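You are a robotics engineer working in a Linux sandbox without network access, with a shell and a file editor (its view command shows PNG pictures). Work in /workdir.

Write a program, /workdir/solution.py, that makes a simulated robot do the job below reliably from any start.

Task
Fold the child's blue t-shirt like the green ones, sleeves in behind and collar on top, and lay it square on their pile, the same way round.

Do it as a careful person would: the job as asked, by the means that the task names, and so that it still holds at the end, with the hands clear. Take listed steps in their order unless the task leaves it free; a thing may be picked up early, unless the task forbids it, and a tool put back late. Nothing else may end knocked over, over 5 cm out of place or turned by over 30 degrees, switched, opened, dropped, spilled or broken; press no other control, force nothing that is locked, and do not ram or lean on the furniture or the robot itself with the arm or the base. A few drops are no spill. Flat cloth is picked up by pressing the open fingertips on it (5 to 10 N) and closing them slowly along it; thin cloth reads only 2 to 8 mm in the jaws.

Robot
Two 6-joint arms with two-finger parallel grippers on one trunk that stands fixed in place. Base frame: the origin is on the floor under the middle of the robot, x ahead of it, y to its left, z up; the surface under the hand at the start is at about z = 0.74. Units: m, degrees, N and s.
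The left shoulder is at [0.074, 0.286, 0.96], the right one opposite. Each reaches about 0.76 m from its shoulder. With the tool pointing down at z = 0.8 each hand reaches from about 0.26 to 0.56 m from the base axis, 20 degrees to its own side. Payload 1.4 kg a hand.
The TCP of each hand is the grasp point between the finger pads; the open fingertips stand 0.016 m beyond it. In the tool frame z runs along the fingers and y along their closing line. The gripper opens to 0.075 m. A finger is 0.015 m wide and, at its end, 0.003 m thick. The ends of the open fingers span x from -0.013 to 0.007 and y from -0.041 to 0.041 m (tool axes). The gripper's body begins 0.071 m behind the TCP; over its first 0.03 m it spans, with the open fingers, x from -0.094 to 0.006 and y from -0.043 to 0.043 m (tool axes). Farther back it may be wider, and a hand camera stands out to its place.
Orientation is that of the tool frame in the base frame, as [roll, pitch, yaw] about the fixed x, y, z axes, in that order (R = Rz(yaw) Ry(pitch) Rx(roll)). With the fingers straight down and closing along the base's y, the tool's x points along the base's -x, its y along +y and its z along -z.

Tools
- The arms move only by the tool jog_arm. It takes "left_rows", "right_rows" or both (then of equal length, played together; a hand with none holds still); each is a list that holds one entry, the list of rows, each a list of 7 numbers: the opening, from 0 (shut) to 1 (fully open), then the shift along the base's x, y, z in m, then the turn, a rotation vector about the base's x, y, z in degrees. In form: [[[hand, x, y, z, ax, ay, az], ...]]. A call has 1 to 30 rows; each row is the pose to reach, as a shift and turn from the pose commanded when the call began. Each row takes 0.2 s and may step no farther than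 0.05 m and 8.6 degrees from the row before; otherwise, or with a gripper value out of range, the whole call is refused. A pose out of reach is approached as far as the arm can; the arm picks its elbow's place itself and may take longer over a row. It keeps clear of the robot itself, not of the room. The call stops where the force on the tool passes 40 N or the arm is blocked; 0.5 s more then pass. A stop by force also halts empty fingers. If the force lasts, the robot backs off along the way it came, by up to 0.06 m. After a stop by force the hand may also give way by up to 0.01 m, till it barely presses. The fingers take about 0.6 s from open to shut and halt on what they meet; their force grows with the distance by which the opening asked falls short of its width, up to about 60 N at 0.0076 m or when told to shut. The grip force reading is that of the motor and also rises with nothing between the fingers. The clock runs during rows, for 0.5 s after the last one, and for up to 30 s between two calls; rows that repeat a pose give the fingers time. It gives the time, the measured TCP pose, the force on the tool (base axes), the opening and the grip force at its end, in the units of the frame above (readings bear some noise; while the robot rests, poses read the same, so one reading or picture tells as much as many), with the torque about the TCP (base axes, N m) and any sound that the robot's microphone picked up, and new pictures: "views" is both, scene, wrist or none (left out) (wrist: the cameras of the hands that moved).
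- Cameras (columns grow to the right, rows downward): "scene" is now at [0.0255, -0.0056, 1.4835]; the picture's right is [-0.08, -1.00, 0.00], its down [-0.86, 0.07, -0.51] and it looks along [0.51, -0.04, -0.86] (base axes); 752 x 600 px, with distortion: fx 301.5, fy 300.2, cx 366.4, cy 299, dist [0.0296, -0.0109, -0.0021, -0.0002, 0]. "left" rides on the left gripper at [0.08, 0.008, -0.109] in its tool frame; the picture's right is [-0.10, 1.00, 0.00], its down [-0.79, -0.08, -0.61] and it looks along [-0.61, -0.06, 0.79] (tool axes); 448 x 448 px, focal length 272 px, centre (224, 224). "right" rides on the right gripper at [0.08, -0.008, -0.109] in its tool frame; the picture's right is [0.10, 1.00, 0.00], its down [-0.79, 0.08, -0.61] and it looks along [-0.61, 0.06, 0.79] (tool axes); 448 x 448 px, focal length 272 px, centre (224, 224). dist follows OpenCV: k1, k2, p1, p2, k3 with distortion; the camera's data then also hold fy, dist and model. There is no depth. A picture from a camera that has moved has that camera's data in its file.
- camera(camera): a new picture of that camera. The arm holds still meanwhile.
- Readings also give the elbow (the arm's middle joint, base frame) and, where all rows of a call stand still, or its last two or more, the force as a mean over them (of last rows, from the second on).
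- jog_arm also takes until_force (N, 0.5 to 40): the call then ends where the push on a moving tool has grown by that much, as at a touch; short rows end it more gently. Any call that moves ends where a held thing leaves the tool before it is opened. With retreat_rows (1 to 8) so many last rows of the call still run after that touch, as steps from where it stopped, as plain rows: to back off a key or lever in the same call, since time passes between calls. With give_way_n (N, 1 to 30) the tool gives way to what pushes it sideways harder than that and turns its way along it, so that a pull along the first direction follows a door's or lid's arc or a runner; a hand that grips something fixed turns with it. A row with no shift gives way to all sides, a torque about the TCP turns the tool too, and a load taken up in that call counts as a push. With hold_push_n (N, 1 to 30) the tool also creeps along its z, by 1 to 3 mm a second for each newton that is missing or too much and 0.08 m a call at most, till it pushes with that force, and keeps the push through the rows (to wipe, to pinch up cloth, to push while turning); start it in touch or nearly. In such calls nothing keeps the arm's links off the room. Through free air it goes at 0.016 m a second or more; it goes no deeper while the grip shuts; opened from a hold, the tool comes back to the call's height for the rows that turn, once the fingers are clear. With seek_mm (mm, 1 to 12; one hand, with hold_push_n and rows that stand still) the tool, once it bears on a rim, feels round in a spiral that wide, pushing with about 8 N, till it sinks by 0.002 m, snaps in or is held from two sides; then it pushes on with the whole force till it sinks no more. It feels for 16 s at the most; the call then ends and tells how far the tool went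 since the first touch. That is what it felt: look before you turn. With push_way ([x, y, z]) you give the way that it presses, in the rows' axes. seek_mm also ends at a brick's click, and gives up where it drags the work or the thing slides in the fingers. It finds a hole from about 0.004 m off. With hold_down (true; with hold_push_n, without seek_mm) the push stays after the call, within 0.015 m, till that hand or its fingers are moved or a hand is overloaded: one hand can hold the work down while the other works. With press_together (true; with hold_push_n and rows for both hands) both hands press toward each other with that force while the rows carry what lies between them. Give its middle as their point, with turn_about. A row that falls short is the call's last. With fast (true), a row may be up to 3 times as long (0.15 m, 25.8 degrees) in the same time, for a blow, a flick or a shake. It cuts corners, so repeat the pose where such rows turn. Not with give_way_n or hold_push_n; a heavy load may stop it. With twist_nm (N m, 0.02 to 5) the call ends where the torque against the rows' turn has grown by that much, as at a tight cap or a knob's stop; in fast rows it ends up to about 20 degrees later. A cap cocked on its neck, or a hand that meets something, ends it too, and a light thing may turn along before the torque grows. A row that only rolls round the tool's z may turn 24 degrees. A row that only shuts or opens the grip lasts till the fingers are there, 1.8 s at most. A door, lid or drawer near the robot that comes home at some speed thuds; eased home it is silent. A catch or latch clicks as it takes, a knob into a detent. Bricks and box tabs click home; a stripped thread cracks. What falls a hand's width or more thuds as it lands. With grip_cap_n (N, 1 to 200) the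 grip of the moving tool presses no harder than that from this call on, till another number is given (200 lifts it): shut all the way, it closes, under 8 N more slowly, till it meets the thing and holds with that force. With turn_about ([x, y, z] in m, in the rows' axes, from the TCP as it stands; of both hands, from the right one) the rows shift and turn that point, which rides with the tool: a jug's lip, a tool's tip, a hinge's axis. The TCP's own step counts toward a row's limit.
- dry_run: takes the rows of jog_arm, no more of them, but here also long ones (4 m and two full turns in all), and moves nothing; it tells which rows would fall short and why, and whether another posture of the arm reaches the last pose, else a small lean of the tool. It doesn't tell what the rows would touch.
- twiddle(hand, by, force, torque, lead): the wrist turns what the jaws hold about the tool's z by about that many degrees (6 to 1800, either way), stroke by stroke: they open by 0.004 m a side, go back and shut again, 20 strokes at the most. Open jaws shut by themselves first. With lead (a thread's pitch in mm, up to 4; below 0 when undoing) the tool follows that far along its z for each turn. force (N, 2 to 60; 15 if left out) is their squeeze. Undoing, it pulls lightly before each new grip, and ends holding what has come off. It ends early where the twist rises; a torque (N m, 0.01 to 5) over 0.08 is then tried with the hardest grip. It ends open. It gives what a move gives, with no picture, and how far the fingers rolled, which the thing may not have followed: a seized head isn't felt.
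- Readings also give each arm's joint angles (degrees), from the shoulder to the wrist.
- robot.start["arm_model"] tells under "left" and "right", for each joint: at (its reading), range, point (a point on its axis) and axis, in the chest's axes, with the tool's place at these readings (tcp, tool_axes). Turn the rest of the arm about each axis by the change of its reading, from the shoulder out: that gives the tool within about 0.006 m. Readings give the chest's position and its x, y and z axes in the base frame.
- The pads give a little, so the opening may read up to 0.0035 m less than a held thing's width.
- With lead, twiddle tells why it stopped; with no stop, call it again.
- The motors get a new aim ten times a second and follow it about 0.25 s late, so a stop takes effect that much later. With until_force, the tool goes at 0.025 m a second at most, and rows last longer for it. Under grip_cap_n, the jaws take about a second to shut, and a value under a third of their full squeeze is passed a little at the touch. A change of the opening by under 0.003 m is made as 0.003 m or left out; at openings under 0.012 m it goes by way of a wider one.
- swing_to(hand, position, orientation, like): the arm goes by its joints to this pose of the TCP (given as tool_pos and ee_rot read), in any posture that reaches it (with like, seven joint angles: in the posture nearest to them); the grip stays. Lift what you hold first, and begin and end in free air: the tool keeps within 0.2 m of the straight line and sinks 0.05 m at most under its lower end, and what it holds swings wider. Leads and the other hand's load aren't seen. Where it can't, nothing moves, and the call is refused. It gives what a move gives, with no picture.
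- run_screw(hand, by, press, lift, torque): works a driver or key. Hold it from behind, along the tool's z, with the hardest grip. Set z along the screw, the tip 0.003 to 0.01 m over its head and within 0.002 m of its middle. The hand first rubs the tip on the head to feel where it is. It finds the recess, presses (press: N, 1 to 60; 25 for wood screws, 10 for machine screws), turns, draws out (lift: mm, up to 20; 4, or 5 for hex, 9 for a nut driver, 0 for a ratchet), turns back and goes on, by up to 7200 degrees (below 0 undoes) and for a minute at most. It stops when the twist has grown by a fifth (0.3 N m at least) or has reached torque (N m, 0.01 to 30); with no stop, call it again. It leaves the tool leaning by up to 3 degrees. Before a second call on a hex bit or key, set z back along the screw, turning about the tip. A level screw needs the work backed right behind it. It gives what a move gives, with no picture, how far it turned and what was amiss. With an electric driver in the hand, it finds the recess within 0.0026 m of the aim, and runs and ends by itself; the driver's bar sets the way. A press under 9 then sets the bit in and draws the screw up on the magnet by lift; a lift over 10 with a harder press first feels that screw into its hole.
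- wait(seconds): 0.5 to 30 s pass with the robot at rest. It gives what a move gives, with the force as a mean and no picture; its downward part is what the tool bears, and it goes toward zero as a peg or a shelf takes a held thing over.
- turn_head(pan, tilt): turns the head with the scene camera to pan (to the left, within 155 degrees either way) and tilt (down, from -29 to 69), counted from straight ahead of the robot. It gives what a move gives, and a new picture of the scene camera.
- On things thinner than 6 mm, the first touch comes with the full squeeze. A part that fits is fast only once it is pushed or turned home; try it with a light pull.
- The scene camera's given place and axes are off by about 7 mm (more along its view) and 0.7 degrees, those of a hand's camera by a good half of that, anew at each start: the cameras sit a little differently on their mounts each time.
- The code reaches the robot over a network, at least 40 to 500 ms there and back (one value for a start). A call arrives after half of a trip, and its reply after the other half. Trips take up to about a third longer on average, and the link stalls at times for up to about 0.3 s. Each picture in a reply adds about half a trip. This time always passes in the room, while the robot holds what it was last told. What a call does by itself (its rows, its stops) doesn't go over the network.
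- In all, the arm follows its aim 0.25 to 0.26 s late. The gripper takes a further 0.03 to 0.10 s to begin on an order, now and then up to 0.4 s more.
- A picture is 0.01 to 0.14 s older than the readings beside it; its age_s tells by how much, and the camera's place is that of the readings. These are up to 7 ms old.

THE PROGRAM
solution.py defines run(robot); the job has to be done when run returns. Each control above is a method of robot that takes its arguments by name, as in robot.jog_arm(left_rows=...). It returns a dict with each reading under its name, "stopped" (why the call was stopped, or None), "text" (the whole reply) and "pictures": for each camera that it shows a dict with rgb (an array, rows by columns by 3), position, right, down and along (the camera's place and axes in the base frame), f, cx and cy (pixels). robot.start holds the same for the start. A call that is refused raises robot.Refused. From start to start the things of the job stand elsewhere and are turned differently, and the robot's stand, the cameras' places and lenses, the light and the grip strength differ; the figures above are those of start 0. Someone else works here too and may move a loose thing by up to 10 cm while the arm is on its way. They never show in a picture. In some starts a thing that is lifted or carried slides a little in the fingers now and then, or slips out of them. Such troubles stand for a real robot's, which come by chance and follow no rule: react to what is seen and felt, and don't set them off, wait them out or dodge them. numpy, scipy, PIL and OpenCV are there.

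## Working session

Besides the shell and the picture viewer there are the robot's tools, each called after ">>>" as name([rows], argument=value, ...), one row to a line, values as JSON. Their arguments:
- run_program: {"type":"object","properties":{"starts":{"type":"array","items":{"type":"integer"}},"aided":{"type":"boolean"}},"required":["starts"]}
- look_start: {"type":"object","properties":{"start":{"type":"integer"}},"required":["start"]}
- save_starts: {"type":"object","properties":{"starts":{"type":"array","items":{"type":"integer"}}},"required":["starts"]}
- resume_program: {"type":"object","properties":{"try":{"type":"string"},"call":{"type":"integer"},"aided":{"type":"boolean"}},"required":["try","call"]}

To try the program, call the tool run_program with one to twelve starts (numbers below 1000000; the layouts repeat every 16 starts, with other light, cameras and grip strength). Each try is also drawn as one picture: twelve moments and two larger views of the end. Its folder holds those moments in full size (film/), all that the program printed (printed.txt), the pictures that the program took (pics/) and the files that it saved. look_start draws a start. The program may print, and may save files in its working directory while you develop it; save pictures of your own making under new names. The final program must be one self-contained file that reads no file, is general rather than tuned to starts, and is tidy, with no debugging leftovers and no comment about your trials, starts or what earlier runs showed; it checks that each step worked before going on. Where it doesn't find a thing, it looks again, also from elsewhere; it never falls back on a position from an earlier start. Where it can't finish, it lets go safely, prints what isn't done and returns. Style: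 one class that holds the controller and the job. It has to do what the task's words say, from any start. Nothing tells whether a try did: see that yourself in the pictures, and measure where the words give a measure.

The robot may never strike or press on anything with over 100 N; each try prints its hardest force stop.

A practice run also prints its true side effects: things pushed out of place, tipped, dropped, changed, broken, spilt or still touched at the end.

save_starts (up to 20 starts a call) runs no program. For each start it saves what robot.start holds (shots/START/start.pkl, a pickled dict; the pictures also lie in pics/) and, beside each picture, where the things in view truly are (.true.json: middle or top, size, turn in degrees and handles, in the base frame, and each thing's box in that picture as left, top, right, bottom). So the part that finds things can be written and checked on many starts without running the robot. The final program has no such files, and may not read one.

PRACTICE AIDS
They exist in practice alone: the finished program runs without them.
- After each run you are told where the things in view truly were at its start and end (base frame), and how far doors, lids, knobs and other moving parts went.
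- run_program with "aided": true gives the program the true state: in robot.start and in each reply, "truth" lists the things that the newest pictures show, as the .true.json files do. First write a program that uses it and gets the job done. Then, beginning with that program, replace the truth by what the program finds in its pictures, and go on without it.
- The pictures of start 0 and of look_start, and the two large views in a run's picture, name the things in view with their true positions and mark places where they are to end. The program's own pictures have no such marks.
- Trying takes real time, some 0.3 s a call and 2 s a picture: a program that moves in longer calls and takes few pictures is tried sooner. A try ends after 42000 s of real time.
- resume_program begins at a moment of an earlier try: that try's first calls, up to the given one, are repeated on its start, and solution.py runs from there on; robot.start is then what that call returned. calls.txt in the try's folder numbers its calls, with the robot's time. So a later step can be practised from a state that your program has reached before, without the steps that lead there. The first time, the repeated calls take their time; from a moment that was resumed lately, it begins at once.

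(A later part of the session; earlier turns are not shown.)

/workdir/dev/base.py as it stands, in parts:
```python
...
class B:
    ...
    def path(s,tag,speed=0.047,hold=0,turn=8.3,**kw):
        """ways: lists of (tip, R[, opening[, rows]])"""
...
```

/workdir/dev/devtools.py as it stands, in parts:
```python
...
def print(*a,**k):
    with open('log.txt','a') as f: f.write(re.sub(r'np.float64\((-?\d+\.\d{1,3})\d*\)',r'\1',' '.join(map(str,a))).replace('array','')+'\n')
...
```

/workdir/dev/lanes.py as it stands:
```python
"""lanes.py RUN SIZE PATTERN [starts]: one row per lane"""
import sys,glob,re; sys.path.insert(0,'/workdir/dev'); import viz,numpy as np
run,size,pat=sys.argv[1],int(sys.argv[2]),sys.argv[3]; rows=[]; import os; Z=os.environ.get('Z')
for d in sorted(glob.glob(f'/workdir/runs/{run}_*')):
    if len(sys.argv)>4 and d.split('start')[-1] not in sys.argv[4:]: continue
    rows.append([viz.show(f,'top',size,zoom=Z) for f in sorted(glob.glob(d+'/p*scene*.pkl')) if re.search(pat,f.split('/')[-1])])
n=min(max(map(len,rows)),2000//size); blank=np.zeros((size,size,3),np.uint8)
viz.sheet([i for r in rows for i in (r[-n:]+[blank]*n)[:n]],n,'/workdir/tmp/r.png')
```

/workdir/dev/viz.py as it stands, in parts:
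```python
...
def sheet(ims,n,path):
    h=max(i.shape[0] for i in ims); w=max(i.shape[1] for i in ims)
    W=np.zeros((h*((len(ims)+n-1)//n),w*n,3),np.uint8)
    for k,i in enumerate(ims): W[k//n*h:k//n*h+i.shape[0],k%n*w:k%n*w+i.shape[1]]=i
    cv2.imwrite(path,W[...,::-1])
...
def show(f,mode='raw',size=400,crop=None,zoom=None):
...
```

```bash
cd /workdir; python - <<'E'
import sys,glob,re; sys.path.insert(0,'dev'); import viz
fs=[f for s in(97,113) for f in sorted(glob.glob(f'runs/046_start{s}/p*scene*.pkl')) if re.search('spread',f)]
print(len(fs)); viz.sheet([viz.show(f,'top',330,(-0.65,0.1)) for f in fs],6,'tmp/r.png')
E
for s in 97 113; do echo == $s; grep -E "^TABLE|^TURN_OVER|plan|^put_down|^lay_|dry|^DRAW_NEAR  True" runs/046_start$s/log.txt | cut -c1-150 | uniq | head -90; done
```

```text
24
== 97
TABLE (-43.0, 0.298) [ 0.322 -0.36 ] 28.08
   plan [ 0.479 -0.151] [ 0.425 -0.409] True [4, 3] [0.045, 0.034]
lay_away<turn_over t=125.6 w=556 |l [ 0.61  -0.057  0.764] e[-1 -5  6] F[12 -7 -2] w2.5 |r [ 0.734 -0.291  0.757] e[-6  1 -1] F[-1  0  0] w2.5
TURN_OVER  None
   plan [ 0.402 -0.112] [ 0.718 -0.325] True [2, 3] [0.082, 0.023]
lay_away<turn_over t=165.8 w=1018 |l [ 0.591 -0.016  0.763] e[ 0 -4  5] F[-10   4   1] w2.2 |r [ 0.76  -0.33   0.761] e[-1  2  3] F[-8  0  2] w2.5
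TURN_OVER  None
   plan [ 0.403 -0.153] [ 0.533 -0.433] True [1, 0] [0.01, 0.014]
lay_turned<turn_over t=207.3 w=1392 |l [ 0.602 -0.096  0.766] e[-2 -7  4] F[-11   9   3] w2.9 |r [ 0.342 -0.158  0.766] e[6 3 4] F[0 0 1] w2.5
lay_turned<turn_over t=215.3 w=1542 |r [ 0.425 -0.041  0.765] e[-2  0  3] F[-7 -6  1] w2.5
TURN_OVER  turned
     dry left hand would fall short: row 16 (row 16: the arm would meet the other arm; short by 0.017 m and 3.0 degrees; another posture of
   plan [ 0.416 -0.018] [ 0.606 -0.048] True [0, 1] [0.02, 0.015]
put_down<hang t=242.8 w=1742 |l [ 0.417 -0.029  0.894] e[-206   41  124] F[ 9 -8  0] w2.2 |r [ 0.549 -0.153  0.897] e[-73  77 127] F[1 1 1] w3.2
TURN_OVER  None
   plan [ 0.639 -0.159] [ 0.262 -0.277] False [2, 3] [0.11, 0.013]
   plan [ 0.262 -0.277] [ 0.639 -0.159] False [3, 2] [0.013, 0.11]
   plan [0.402 0.018] [ 0.639 -0.159] True [0, 2] [0.005, 0.11]
put_down<hang t=271.4 w=1884 |r [ 0.626 -0.166  0.748] e[13 -1 10] F[0 0 1] w37.8
TURN_OVER  None
   plan [ 0.629 -0.161] [ 0.264 -0.279] False [2, 3] [0.104, 0.01]
   plan [ 0.264 -0.279] [ 0.629 -0.161] False [3, 2] [0.01, 0.104]
   plan [ 0.629 -0.161] [ 0.283 -0.194] False [2, 3] [0.104, 0.097]
   plan [ 0.283 -0.194] [ 0.629 -0.161] False [3, 2] [0.097, 0.104]
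   plan [ 0.598 -0.093] [ 0.264 -0.279] True [2, 3] [0.046, 0.01]
put_down<hang t=304.4 w=2126 |l [ 0.587 -0.094  0.758] e[13 -9 21] F[0 0 1] w38.2
TURN_OVER  None
   plan [ 0.632 -0.159] [ 0.272 -0.283] False [2, 3] [0.102, 0.008]
   plan [ 0.272 -0.283] [ 0.632 -0.159] False [3, 2] [0.008, 0.102]
   plan [ 0.632 -0.159] [ 0.259 -0.248] False [2, 3] [0.102, 0.037]
   plan [ 0.259 -0.248] [ 0.632 -0.159] False [3, 2] [0.037, 0.102]
   plan [ 0.632 -0.159] [ 0.309 -0.296] False [2, 3] [0.102, 0.045]
   plan [ 0.309 -0.296] [ 0.632 -0.159] False [3, 2] [0.045, 0.102]
   plan [ 0.602 -0.202] [ 0.272 -0.283] False [2, 3] [0.12, 0.008]
   plan [ 0.272 -0.283] [ 0.602 -0.202] False [3, 2] [0.008, 0.12]
   plan [0.397 0.02 ] [ 0.632 -0.159] True [0, 2] [0.014, 0.102]
put_down<hang t=336.9 w=2374 |r [ 0.618 -0.159  0.748] e[12  1  9] F[3 0 0] w37.8
TURN_OVER  None
   plan [ 0.625 -0.148] [ 0.267 -0.277] True [2, 3] [0.09, 0.008]
lay_away<turn_over t=383.4 w=2837 |l [0.568 0.021 0.764] e[-1 -5  6] F[-7  3  0] w2.5 |r [ 0.781 -0.37   0.759] e[0 0 1] F[3 1 1] w2.5
TURN_OVER  None
   plan [ 0.335 -0.205] [ 0.493 -0.472] True [1, 0] [0.01, 0.019]
lay_turned<turn_over t=423.4 w=3063 |l [ 0.61  -0.091  0.767] e[-3 -4  5] F[ 7 -8 -1] w2.2 |r [ 0.331 -0.16   0.767] e[3 3 5] F[-1 -1  2] w2.2
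lay_turned<turn_over t=431.4 w=3195 |r [ 0.422 -0.046  0.765] e[-3 -2  3] F[-7 -4  1] w2.2
TURN_OVER  turned
   plan [ 0.414 -0.023] [ 0.638 -0.096] True [0, 1] [0.011, 0.038]
lay_away<turn_over t=470.0 w=3417 |l [ 0.608 -0.053  0.765] e[-1 -5  7] F[ 6 -4  0] w1.8 |r [ 0.74  -0.293  0.76 ] e[-2  2  2] F[0 0 2] w2.2
TURN_OVER  laid
put_down<draw_near t=497.4 w=3508 |l [0.199 0.551 0.99 ] e[-1  1  0] F[-1 -1 -1] w37.8
DRAW_NEAR  True
TURN_OVER  near
== 113
TABLE (-43.0, 0.297) [ 0.322 -0.36 ] 28.08
   plan [ 0.474 -0.148] [ 0.417 -0.408] True [4, 3] [0.049, 0.03]
lay_away<turn_over t=112.0 w=454 |l [ 0.611 -0.055  0.766] e[ 0 -5  8] F[ 4 -3 -1] w1.9 |r [ 0.735 -0.292  0.757] e[-5  1 -1] F[-14  -1   2] w2.7
TURN_OVER  None
put_down<draw_near t=141.2 w=638 |r [ 0.198 -0.55   0.99 ] e[-2  0  0] F[-1  1 -1] w37.6
DRAW_NEAR  True
TURN_OVER  near
   plan [ 0.288 -0.306] [ 0.49 -0.49] True [1, 0] [0.005, 0.02]
lay_turned<turn_over t=176.3 w=965 |l [ 0.591 -0.096  0.767] e[-4 -5  5] F[-11  10   2] w4.2 |r [ 0.349 -0.157  0.765] e[3 1 3] F[ 6  1 -2] w2.7
lay_turned<turn_over t=184.0 w=1118 |r [ 0.426 -0.045  0.766] e[-1 -7  4] F[-8 -5  1] w2.7
TURN_OVER  turned
   plan [ 0.428 -0.04 ] [ 0.602 -0.063] False [0, 1] [0.005, 0.023]
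   plan [ 0.642 -0.078] [ 0.318 -0.347] True [1, 3] [0.029, 0.004]
lay_away<turn_over t=223.1 w=1477 |l [0.566 0.029 0.759] e[ 1 -6  1] F[-14   8   1] w1.9 |r [ 0.786 -0.377  0.756] e[ 0  1 -2] F[-6  0  2] w3.0
TURN_OVER  None
   plan [0.586 0.031] [ 0.361 -0.234] True [1, 2] [0.014, 0.016]
lay_away<turn_over t=260.8 w=1790 |l [ 0.596 -0.031  0.763] e[-1 -6  5] F[-13   9   2] w2.3 |r [ 0.749 -0.317  0.757] e[-4  2 -1] F[-14  -1   2] w2.3
TURN_OVER  None
   plan [ 0.781 -0.291] [ 0.35  -0.315] False [2, 3] [0.02, 0.073]
   plan [ 0.35  -0.315] [ 0.781 -0.291] False [3, 2] [0.073, 0.02]
   plan [ 0.722 -0.21 ] [ 0.35  -0.315] False [2, 3] [0.086, 0.073]
   plan [ 0.35  -0.315] [ 0.722 -0.21 ] False [3, 2] [0.073, 0.086]
   plan [0.619 0.003] [ 0.722 -0.21 ] True [1, 2] [0.023, 0.086]
lay_away<turn_over t=299.4 w=2087 |l [ 0.618 -0.072  0.765] e[-1 -6  7] F[ 7 -6  0] w3.4 |r [ 0.731 -0.279  0.757] e[ 0 -1 -1] F[-5 -1  1] w1.5
TURN_OVER  None
   plan [ 0.634 -0.058] [ 0.349 -0.157] True [1, 0] [0.019, 0.005]
put_down<hang t=325.4 w=2208 |l [ 0.607 -0.066  0.756] e[13 -9 20] F[0 0 1] w38.0
TURN_OVER  None
   plan [ 0.638 -0.062] [ 0.344 -0.159] True [1, 0] [0.023, 0.003]
put_down<hang t=357.9 w=2408 |l [ 0.606 -0.067  0.755] e[12 -9 19] F[ 3 -2  2] w38.0
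TURN_OVER  None
   plan [ 0.634 -0.069] [ 0.344 -0.159] True [1, 0] [0.028, 0.004]
put_down<hang t=389.2 w=2611 |l [ 0.604 -0.07   0.755] e[13 -9 19] F[-2  2  1] w38.0
TURN_OVER  None
   plan [ 0.634 -0.069] [ 0.344 -0.157] True [1, 0] [0.031, 0.005]
put_down<hang t=421.5 w=2814 |l [ 0.605 -0.071  0.755] e[ 13 -12  19] F[-6  5  3] w38.0
TURN_OVER  None
   plan [ 0.631 -0.07 ] [ 0.339 -0.159] True [1, 0] [0.03, 0.003]
put_down<hang t=454.2 w=2995 |l [ 0.606 -0.071  0.756] e[ 13 -11  20] F[ 9 -7 -1] w38.0
TURN_OVER  None
```

View /workdir/tmp/r.png

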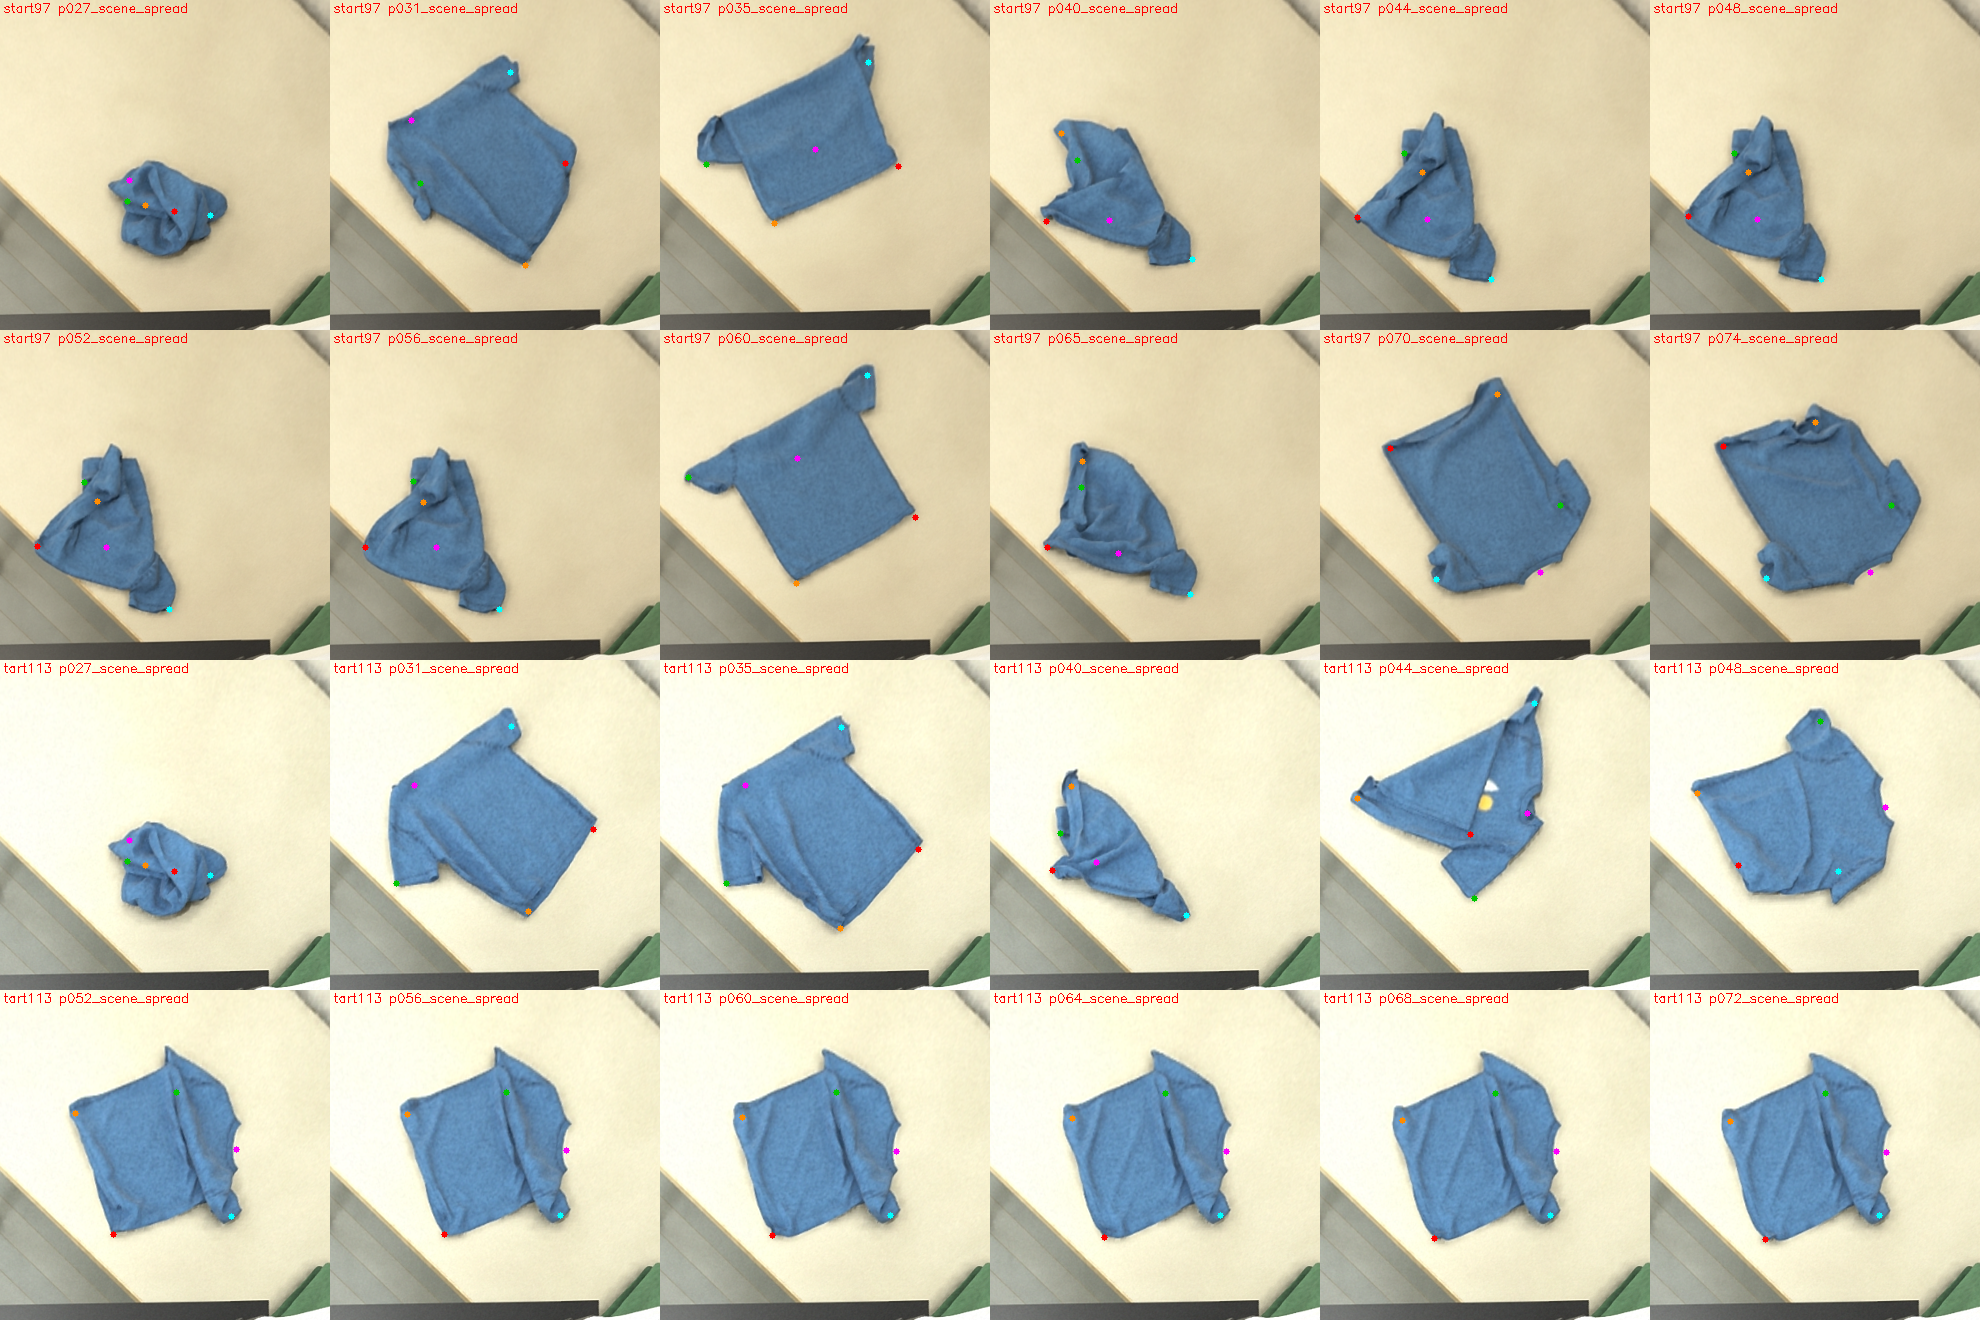

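```bash
cd /workdir; grep -B8 -A8 "t=242.8" runs/046_start97/log.txt | cut -c1-260; echo; grep -B6 -A6 "t=325.4" runs/046_start113/log.txt | cut -c1-260; grep -E "^CAL|^RES" runs/046_start{97,113}/log.txt
```

```text
     dry left hand would fall short: row 16 (row 16: the arm would meet the other arm; short by 0.017 m and 3.0 degrees; another posture of
   plan [ 0.416 -0.018] [ 0.606 -0.048] True [0, 1] [0.02, 0.015]
pinch<hang t=235.4 w=1598 |l [ 0.418 -0.029  0.763] e[-1  0  3] F[1 0 2] w37.8 |r [ 0.605 -0.058  0.762] e[1 1 2] F[-13  -5   1] w37.4
pinch<hang t=238.9 w=1662 |l [ 0.423 -0.034  0.75 ] e[ 14 -14  18] F[ 1 -2  4] w2.2 |r [ 0.606 -0.06   0.748] e[16  5 20] F[9 3 0] w3.2
hang<turn_over t=241.8 w=1722 |l [ 0.399 -0.024  0.911] e[  -3   32 -279] F[-4  3  0] w2.2 |r [ 0.543 -0.147  0.905] e[ 140   97 -285] F[-6 -4 -2] w3.2
     > left hand out of reach, approached as far as the arm can: row 10 (row 10: the arm would meet the other arm; short by 0.015 m and 3.0 degrees)
     > right hand out of reach, approached as far as the arm can: row 10 (row 10: the arm would meet the other arm; short by 0.007 m and 3.0 degrees)
     > the right forearm leant on something, up to 10 N
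put_down<hang t=242.8 w=1742 |l [ 0.417 -0.029  0.894] e[-206   41  124] F[ 9 -8  0] w2.2 |r [ 0.549 -0.153  0.897] e[-73  77 127] F[1 1 1] w3.2
     > left hand out of reach, approached as far as the arm can: row 1 (row 1: the arm would meet the other arm; short by 0.014 m and 3.0 degrees)
let_go<put_down t=248.9 w=1776 |l [0.197 0.551 0.983] e[-3  1  3] F[-2 -3 -4] w38.2 |r [ 0.2   -0.551  0.982] e[ 0 -1  2] F[ 1  0 -2] w37.1
TURN_OVER  None
   pic42 truth [[0.406, 0.015, 0.742], [0.51, -0.132, 0.773], [0.552, -0.091, 0.752], [0.265, -0.289, 0.743], [0.403, -0.144, 0.745]] 0.41 0.801 [([0.137, -0.625], -44.0), ([0.138, -0.622], -47.0)]
sight_pile<g t=253.4 w=1780 |r [0.57  0.051 0.983] e[ 2 -5  3] F[-11  -8  -5] w37.1
   pic43 truth [[0.406, 0.015, 0.742], [0.51, -0.132, 0.773], [0.552, -0.091, 0.752], [0.265, -0.289, 0.743], [0.403, -0.144, 0.745]] 0.41 0.801 []
rest<sight_pile t=258.1 w=1785 |r [ 0.201 -0.551  0.981] e[ 1 -1  1] F[-2  4 -3] w37.1
SIGHT_PILE  Place(centre=([ 0.148, -0.635]), heading=-43.404)

SIGHT_PILE  Place(centre=([ 0.149, -0.619]), heading=-49.383)
   pic52 truth [[0.345, -0.156, 0.742], [0.62, -0.071, 0.742], [0.668, -0.299, 0.741], [0.387, -0.424, 0.741], [0.538, -0.436, 0.742]] 0.71 0.784 [([0.137, -0.625], -44.0), ([0.138, -0.622], -47.0)]
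DRAW_NEAR  False
   plan [ 0.634 -0.058] [ 0.349 -0.157] True [1, 0] [0.019, 0.005]
pinch<hang t=321.0 w=2141 |l [ 0.611 -0.065  0.763] e[3 1 3] F[ 8 -5 -1] w37.2 |r [ 0.359 -0.163  0.763] e[-1 -1  3] F[ 0 -1  2] w37.6
pinch<hang t=324.1 w=2188 |l [ 0.61  -0.07   0.755] e[ 16 -13  29] F[1 0 3] w0.0 |r [ 0.358 -0.166  0.742] e[8 0 6] F[0 0 2] w2.7
put_down<hang t=325.4 w=2208 |l [ 0.607 -0.066  0.756] e[13 -9 20] F[0 0 1] w38.0
rest<put_down t=330.6 w=2289 |l [0.2   0.552 0.978] e[ 0  2 -2] F[-2 -5 -4] w38.0
let_go<put_down t=336.3 w=2321 |r [ 0.2   -0.549  0.98 ] e[0 1 0] F[-1  6 -4] w37.6
TURN_OVER  None
   pic54 truth [[0.346, -0.158, 0.742], [0.619, -0.076, 0.741], [0.668, -0.299, 0.741], [0.389, -0.422, 0.741], [0.537, -0.436, 0.742]] 0.72 0.783 [([0.137, -0.625], -44.0), ([0.138, -0.622], -47.0)]
sight_pile<g t=340.4 w=2325 |r [0.567 0.051 0.979] e[-1 -4 -1] F[-11  -7  -3] w37.6
   pic55 truth [[0.346, -0.158, 0.742], [0.619, -0.076, 0.741], [0.668, -0.299, 0.741], [0.389, -0.422, 0.741], [0.537, -0.436, 0.742]] 0.72 0.783 []
runs/046_start97/log.txt:CAL [11.452 12.158  0.483  2.029 21.76  14.88 ] {'left': ([ 1.421, -0.371,  0.941,  0.63 ,  1.07 , -6.707]), 'right': ([ 0.763, -0.246,  0.309, -1.476, -0.411, -1.286])}
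runs/046_start97/log.txt:RES left [1.9 0.9 0.1 1.5 0.8 1.  1.4 0.9 0.3 1.5]
runs/046_start97/log.txt:RES right [0.5 1.3 0.5 1.4 0.3 1.3 0.8 1.  0.8 2. ]
runs/046_start113/log.txt:CAL [  6.251   0.549 -13.476  -9.294   7.573  15.267] {'left': ([ 1.486, -0.202,  0.681,  0.919,  0.388, -6.79 ]), 'right': ([ 0.559, -0.198,  0.291, -1.147,  0.053, -1.294])}
runs/046_start113/log.txt:RES left [1.1 0.7 0.1 1.9 1.  1.  1.3 0.6 0.5 1.4]
runs/046_start113/log.txt:RES right [0.5 1.  0.2 1.3 0.2 1.3 0.8 0.7 1.1 1.5]
```

```bash
cd /workdir; for d in runs/04[0-6]_*; do s=${d##*start}; echo "$((s%16)) ${d#runs/} $(grep '^CAL' $d/log.txt | sed -E "s/.*\{'left': \(//; s/\), 'right': \(/ /; s/\)\}//")"; done | sort -n | awk 'NF>3'
```

```text
0 040_start64 [ 0.462,  0.112, -0.19 ,  0.023, -0.806, -1.069] [-0.996,  0.175,  0.145,  1.671,  0.547,  8.464]
0 042_start80 [ 0.69 , -0.521,  0.992, -0.952, -1.319, -2.035] [-1.227,  0.068,  0.385,  1.563,  0.981,  8.706]
0 046_start96 [ 0.93 , -0.297,  0.7  , -0.296, -1.741, -2.085] [-0.991,  0.028,  0.339,  1.233,  0.561,  9.025]
1 040_start65 [ 1.187,  0.018,  0.214,  0.932,  0.863, -5.987] [ 0.7  ,  0.731, -1.508,  0.056, -0.722, -1.329]
1 042_start81 [ 1.361, -0.237,  0.673,  0.651,  0.666, -6.393] [ 0.402, -0.287,  0.395, -1.334, -0.079, -1.174]
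1 043_start17 [ 1.426, -0.09 ,  0.491,  1.172,  0.812, -6.318] [ 0.651, -0.018, -0.065, -0.91 , -0.177, -1.347]
1 043_start81 [ 1.391, -0.268,  0.721,  0.609,  0.819, -6.655] [ 0.541, -0.352,  0.5  , -1.528, -0.198, -1.629]
1 046_start113 [ 1.486, -0.202,  0.681,  0.919,  0.388, -6.79 ] [ 0.559, -0.198,  0.291, -1.147,  0.053, -1.294]
1 046_start97 [ 1.421, -0.371,  0.941,  0.63 ,  1.07 , -6.707] [ 0.763, -0.246,  0.309, -1.476, -0.411, -1.286]
2 040_start66 [-0.495,  0.19 , -0.173,  0.743,  2.097, -2.381] [-0.658,  0.719, -0.968,  2.247, -0.01 ,  0.587]
2 042_start82 [-0.21 , -0.587,  1.192, -0.341,  1.353, -3.677] [-0.893,  0.027,  0.353,  1.385,  0.247,  1.627]
2 046_start98 [-0.195, -0.616,  1.294, -0.328,  1.604, -3.523] [-0.736, -0.11 ,  0.544,  0.963, -0.159,  1.583]
3 040_start67 [-0.441, -0.174,  0.213, -0.573,  1.494,  2.046] [-0.668, -0.04 ,  0.262,  0.795, -0.441,  2.844]
3 042_start83 [-0.352, -0.3  ,  0.603, -0.414,  0.703,  0.454] [-0.997, -0.13 ,  0.64 ,  1.128,  0.058,  4.378]
3 043_start83 [-0.498, -0.347,  0.736, -0.363,  0.799,  0.371] [-1.094, -0.125,  0.668,  1.25 ,  0.31 ,  4.596]
3 046_start99 [-0.319, -0.571,  1.025, -1.062,  0.923,  0.28 ] [-0.98 , -0.177,  0.673,  0.91 ,  0.125,  4.595]
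4 040_start68 [ 0.432,  0.186, -0.248,  0.674,  0.688, -2.084] [ 0.609, -0.285,  0.361, -1.061, -1.617,  3.277]
4 042_start84 [ 0.488, -0.263,  0.607,  0.082,  0.799, -2.637] [ 0.514, -0.403,  0.755, -0.9  , -1.983,  4.112]
5 040_start69 [ 0.046,  0.379, -0.681,  0.606,  0.675, -0.02 ] [ 0.081,  0.1  , -0.236, -0.085, -0.398,  0.921]
5 042_start85 [ 0.23 ,  0.055, -0.01 ,  0.333,  0.653, -0.767] [-0.043, -0.243,  0.478, -0.515, -0.486,  2.177]
5 043_start21 [ 0.423,  0.045,  0.062,  0.546,  0.493, -0.213] [ 0.178, -0.383,  0.693, -0.835, -0.341,  1.172]
5 043_start85 [ 0.31 ,  0.078, -0.036,  0.397,  0.506, -1.   ] [-0.032, -0.326,  0.608, -0.699, -0.456,  2.019]
5 046_start101 [ 0.313,  0.053, -0.035,  0.234,  0.338, -1.063] [-0.174, -0.326,  0.612, -0.632, -0.232,  1.826]
5 046_start117 [ 0.372,  0.067,  0.017,  0.568,  0.388, -0.457] [-0.061, -0.397,  0.717, -0.8  , -0.426,  1.751]
6 042_start86 [ 1.181, -0.089,  0.528,  1.242,  0.629, -4.811] [ 0.166, -0.295,  0.55 , -0.825,  0.088,  2.068]
7 040_start71 [ 0.136,  0.449, -0.725,  0.652,  0.556, -4.956] [-1.151,  0.2  , -0.267,  0.303,  1.542,  4.772]
7 046_start103 [ 0.003,  0.274, -0.492, -0.204, -0.333, -5.664] [-1.749,  0.104, -0.036,  0.512,  1.336,  5.72 ]
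8 042_start88 [ 0.443, -0.638,  1.209, -0.964,  0.032, -3.584] [-0.578, -0.503,  0.944, -0.609,  0.231,  2.057]
9 040_start73 [-0.456,  0.254, -0.577, -0.107,  1.126,  0.809] [-0.132,  5.904, -9.133, 11.428, -0.764,  1.185]
9 042_start89 [-0.529, -0.883,  1.489, -2.091,  0.711, -0.277] [-0.879,  3.224, -4.349,  8.284, -0.258,  2.568]
10 040_start74 [ 0.836,  0.488, -0.461,  2.139,  0.061, -2.515] [ 0.465, -0.185,  0.301, -0.423, -0.87 , -0.105]
10 046_start106 [ 1.337,  0.12 ,  0.374,  2.049, -0.16 , -3.126] [ 0.657, -0.627,  1.112, -1.177, -0.977,  0.541]
11 040_start75 [-0.216, -0.325,  0.505, -0.932,  2.574, -5.88 ] [-1.175, -0.271,  0.838,  0.729,  0.412,  3.784]
11 046_start107 [ 0.09 , -0.44 ,  0.815, -0.737,  1.019, -8.484] [-1.462, -0.097,  0.473,  0.776,  1.102,  3.728]
12 040_start76 [-0.244,  0.464, -0.429,  2.026,  2.801, -1.902] [ 0.572, -0.514,  0.973, -0.84 , -1.047,  0.812]
12 043_start28 [-0.135,  0.166,  0.168,  1.731,  2.04 , -0.442] [ 0.561, -0.274,  0.551, -0.463, -1.379,  1.369]
12 046_start108 [-0.025,  0.862, -1.218,  2.494,  2.956, -1.131] [ 0.553, -0.497,  0.874, -0.983, -1.136,  0.579]
13 042_start93 [ 1.035, -0.204,  0.421, -0.196, -0.041, -3.347] [-0.806, -0.174,  0.303, -1.095,  1.588,  7.628]
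13 043_start93 [ 1.021, -0.173,  0.383, -0.067, -0.037, -3.264] [-0.763, -0.133,  0.248, -0.953,  1.473,  7.906]
13 046_start109 [ 0.779, -0.1  ,  0.213, -0.057,  0.159, -2.593] [-0.821, -0.026,  0.108, -0.552,  1.301,  8.421]
14 040_start78 [-0.727, -0.408,  0.659, -1.403,  1.321, -2.833] [-0.866,  0.596, -0.843,  1.975, -1.502,  6.035]
14 042_start94 [-0.798, -0.514,  0.862, -1.602,  0.533, -3.45 ] [-1.336, -0.01 ,  0.478,  1.764, -1.051,  7.079]
14 043_start94 [-0.971, -0.472,  0.773, -1.676,  0.529, -3.53 ] [-1.499,  0.106,  0.26 ,  1.944, -1.069,  7.438]
15 042_start95 [-0.663, -0.564,  0.72 , -2.775,  0.956, -1.008] [-0.954, -0.535,  0.758, -1.474,  0.538, -1.588]
```

```bash
cd /workdir; Z=0.52 python dev/lanes.py 046 240 'fold_sides|attempt|_stack' 96 98 107 109 117 108 101; echo done
```

```text
done
```

View /workdir/tmp/r.png

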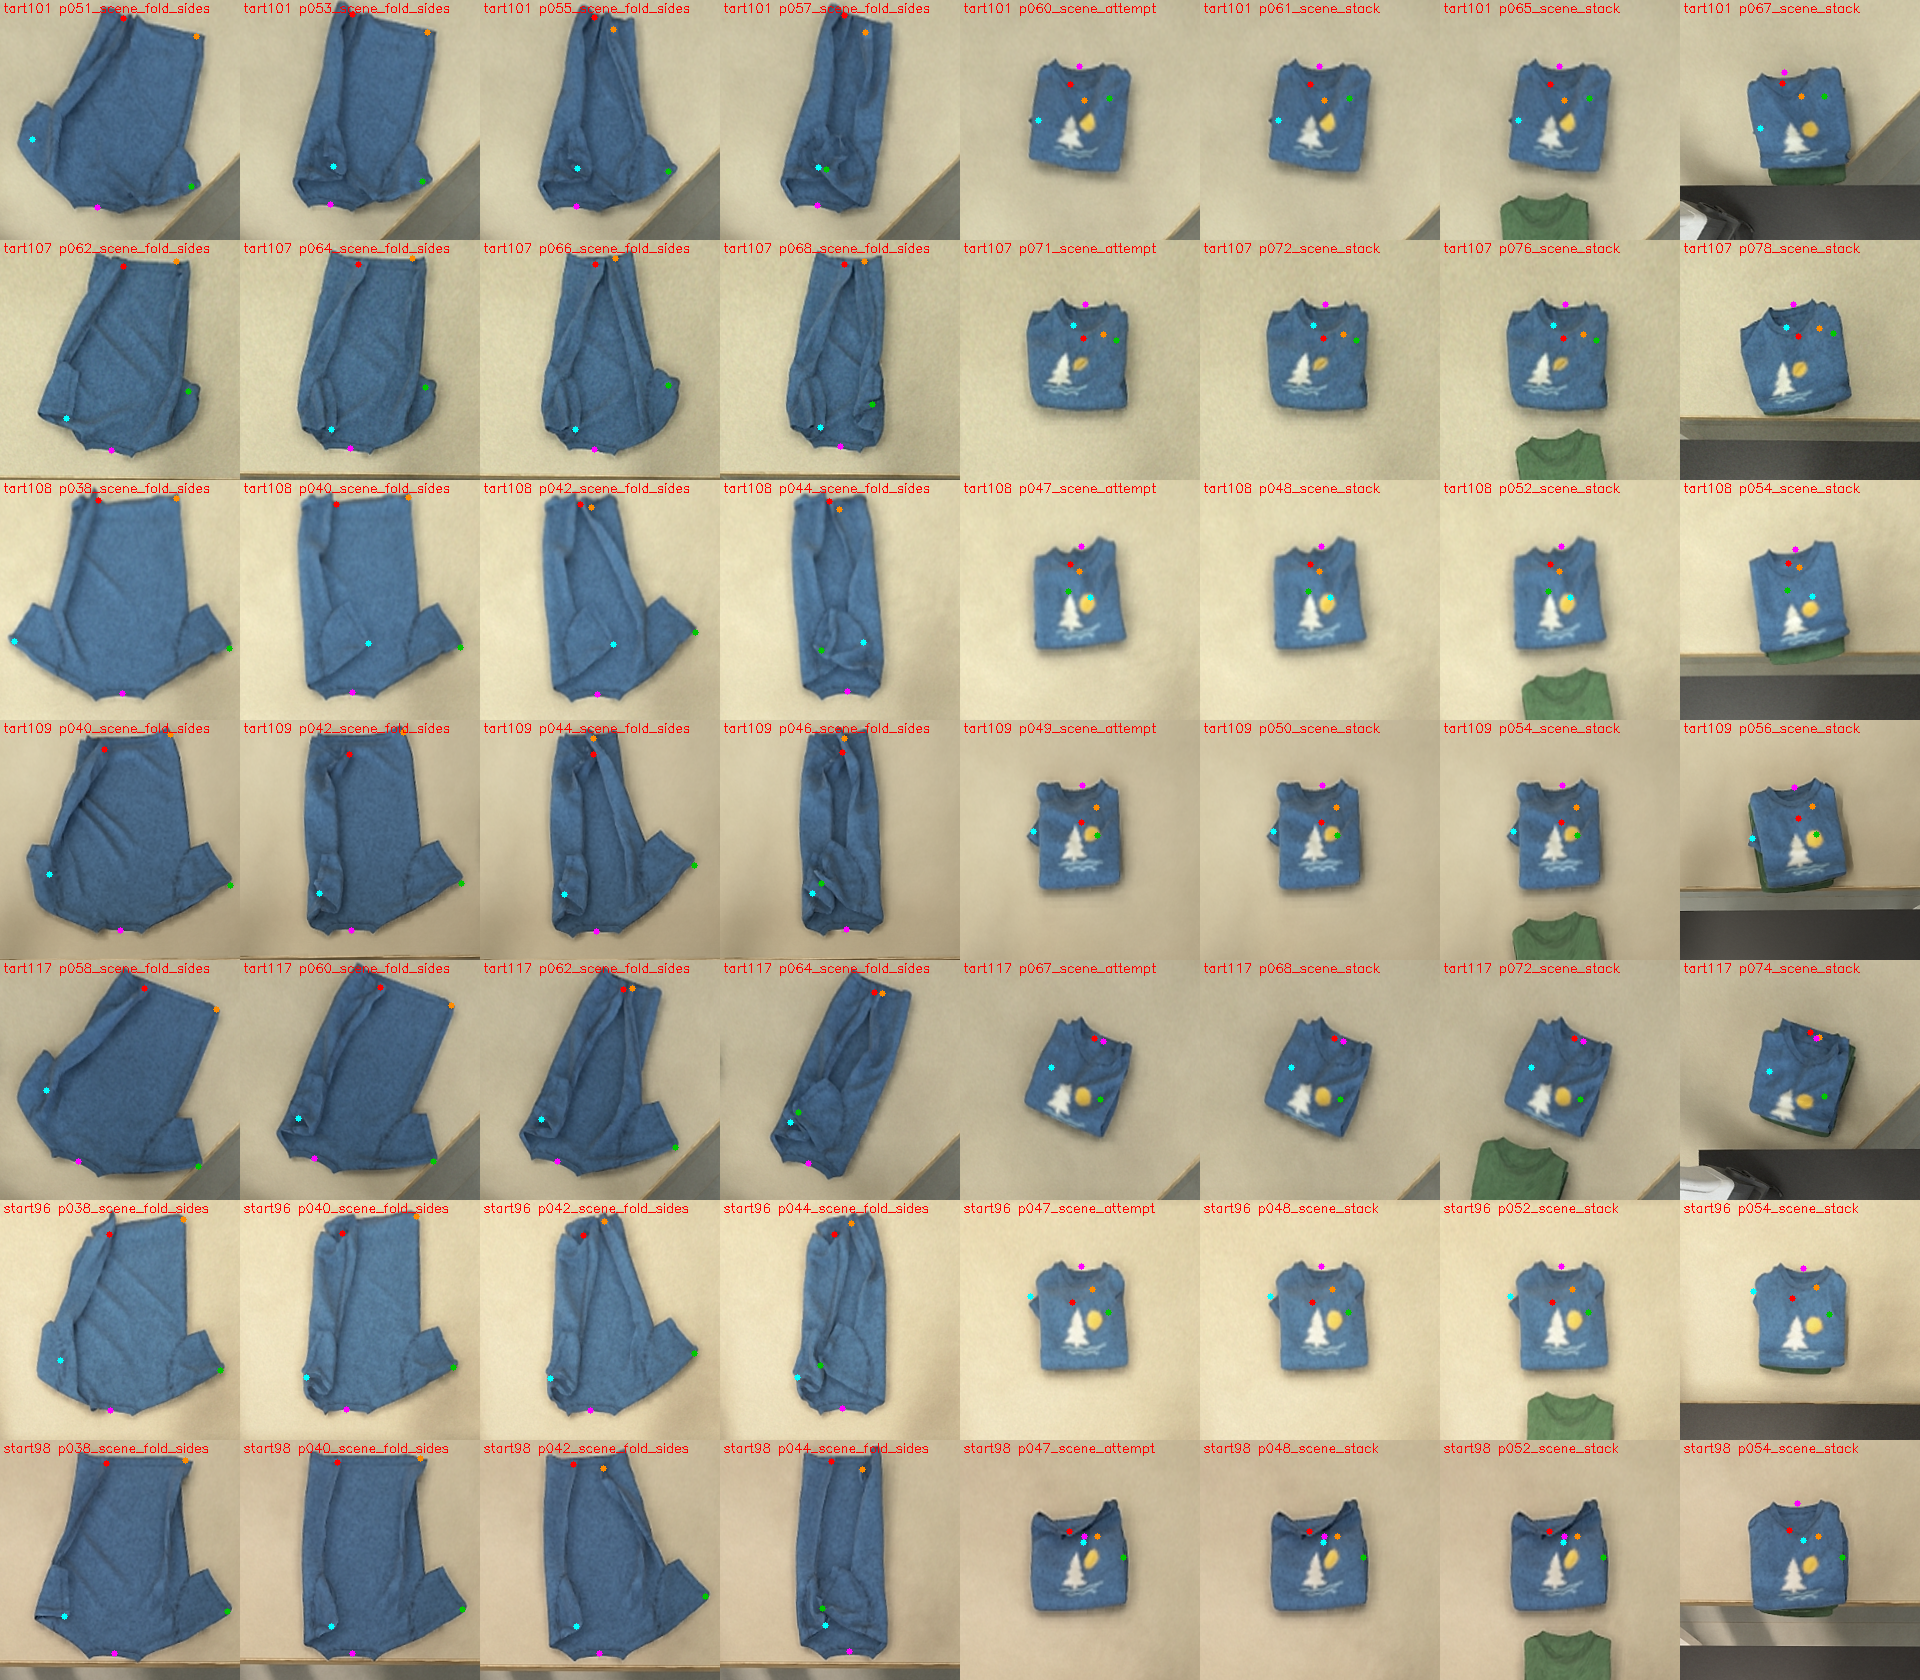

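```bash
cd /workdir; python - <<'E'
import sys,glob,re; sys.path.insert(0,'dev'); import viz
ims=[]
for d in sorted(glob.glob('runs/04[026]_*')):
    F=sorted(glob.glob(d+'/p*scene*.pkl'))
    for k,f in enumerate(F):
        if 'fold_sides' in f and 'fold_sides' not in F[k-1]: ims+=[viz.show(g,'top',200,zoom=0.56) for g in (F[k-1],f)]
print(len(ims)); viz.sheet(ims,10,'tmp/r.png')
E
grep -A12 FIT_FLAT runs/046_start96/log.txt | cut -c1-220; grep -A8 FIT_FLAT runs/046_start108/log.txt | cut -c1-220;  grep -A22 FIT_FLAT runs/046_start96/log.txt | tail -10| cut -c1-220; for v in 033 034 035 039 040; do grep -h "product((1, -1)\|product((-1, 1)\|product((True\|product((False" src_$v/f_fold.py; done
```

```text
70
FIT_FLAT  (([0.287, 0.032]), -2.577281288753988, np.float32(0.82832617))
pinch<fold_over t=214.3 w=1512 |l [0.689 0.149 0.765] e[0 3 5] F[-13   5   2] w37.7
pinch<fold_over t=218.3 w=1556 |l [0.688 0.145 0.747] e[16 -5 21] F[-1  1  2] w2.9
fold_over<g t=221.2 w=1599 |l [0.686 0.054 0.758] e[1 1 4] F[-9  3  1] w2.9
let_go<fold_over t=231.9 w=1711 |l [0.201 0.55  0.981] e[1 0 1] F[ 0 -2  0] w16.8
FOLD_OVER [([0.688, 0.146]), ([0.684, 0.053]), -2.577281288753988, 0.015] True
   pic38 truth [[0.674, 0.036, 0.757], [0.706, -0.123, 0.75], [0.38, -0.203, 0.756], [0.401, 0.143, 0.741], [0.294, 0.034, 0.742]] 0.77 0.784 [([0.497, -0.509], 14.0), ([0.496, -0.5], 12.0)]
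pinch<fold_over t=237.1 w=1716 |l [0.373 0.18  0.762] e[ 1 -1  2] F[0 0 2] w38.0
pinch<fold_over t=240.9 w=1759 |l [0.366 0.181 0.742] e[ 4 -5  6] F[1 0 4] w2.9
fold_over<g t=243.5 w=1805 |l [0.334 0.085 0.757] e[ 2 -4  3] F[-1  0  1] w2.9
let_go<fold_over t=253.3 w=1892 |l [0.199 0.551 0.982] e[-1  1  2] F[-1 -4 -5] w16.8
FOLD_OVER [([0.372, 0.182]), ([0.333, 0.089]), -2.577281288753988, 0] True
   pic40 truth [[0.669, 0.037, 0.76], [0.706, -0.123, 0.75], [0.379, -0.203, 0.756], [0.357, 0.116, 0.756], [0.288, 0.029, 0.742]] 0.69 0.776 [([0.497, -0.509], 14.0), ([0.496, -0.5], 12.0)]
FIT_FLAT  (([ 0.296, -0.018]), 5.296117945318813, np.float32(0.55928755))
pinch<fold_over t=190.6 w=1484 |l [0.701 0.166 0.764] e[1 0 4] F[12 -3 -2] w37.4
pinch<fold_over t=194.1 w=1522 |l [0.702 0.166 0.753] e[19 -3 27] F[12 -3  0] w2.3
fold_over<g t=196.7 w=1563 |l [0.715 0.059 0.766] e[ 5  0 12] F[-5  2  2] w2.3
let_go<fold_over t=202.7 w=1610 |l [0.199 0.551 0.98 ] e[-1  1  0] F[ 0 -2  0] w16.2
FOLD_OVER [([0.699, 0.166]), ([0.709, 0.059]), 5.296117945318813, 0.015] True
   pic38 truth [[0.732, 0.036, 0.77], [0.736, -0.134, 0.743], [0.411, -0.248, 0.746], [0.426, 0.218, 0.749], [0.313, -0.016, 0.742]] 0.85 0.771 [([0.536, -0.441], -27.0), ([0.534, -0.432], -30.0)]
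pinch<fold_over t=207.1 w=1614 |l [0.435 0.22  0.762] e[1 0 2] F[0 1 1] w37.1
pinch<fold_over t=210.5 w=1657 |l [0.429 0.218 0.741] e[ 6 -4  7] F[ 2 -1  2] w2.3
pinch<fold_over t=259.7 w=1899 |r [ 0.699 -0.112  0.765] e[0 1 5] F[1 1 1] w37.4
pinch<fold_over t=263.8 w=1935 |r [ 0.7   -0.111  0.753] e[17  7 27] F[-2 -1  3] w2.6
fold_over<g t=266.6 w=1976 |r [ 0.708 -0.026  0.765] e[ 5 -1 11] F[-2  0  1] w2.6
let_go<fold_over t=273.0 w=2018 |r [ 0.199 -0.548  0.98 ] e[-1  2  0] F[-2  5 -4] w16.8
FOLD_OVER [([ 0.699, -0.113]), ([ 0.703, -0.026]), -2.577281288753988, 0.015] True
   pic42 truth [[0.68, 0.04, 0.757], [0.709, -0.004, 0.767], [0.423, -0.199, 0.756], [0.37, 0.112, 0.756], [0.301, 0.025, 0.742]] 0.6 0.775 [([0.497, -0.509], 14.0), ([0.496, -0.5], 12.0)]
pinch<fold_over t=278.1 w=2023 |r [ 0.435 -0.193  0.762] e[0 1 2] F[-8 -3  2] w37.7
pinch<fold_over t=282.3 w=2060 |r [ 0.428 -0.194  0.742] e[4 4 8] F[-2 -1  1] w2.3
fold_over<g t=285.9 w=2118 |r [0.411 0.05  0.756] e[1 1 2] F[ 8  7 -1] w2.3
let_go<fold_over t=291.6 w=2165 |r [ 0.2   -0.551  0.981] e[ 0 -1  1] F[-3  6 -4] w16.5
        for side, sleeve in itertools.product((1, -1), (True, False)):
        for side, sleeve in itertools.product((1, -1), (False, True)):grep: src_033/f_fold.py: No such file or directory
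```

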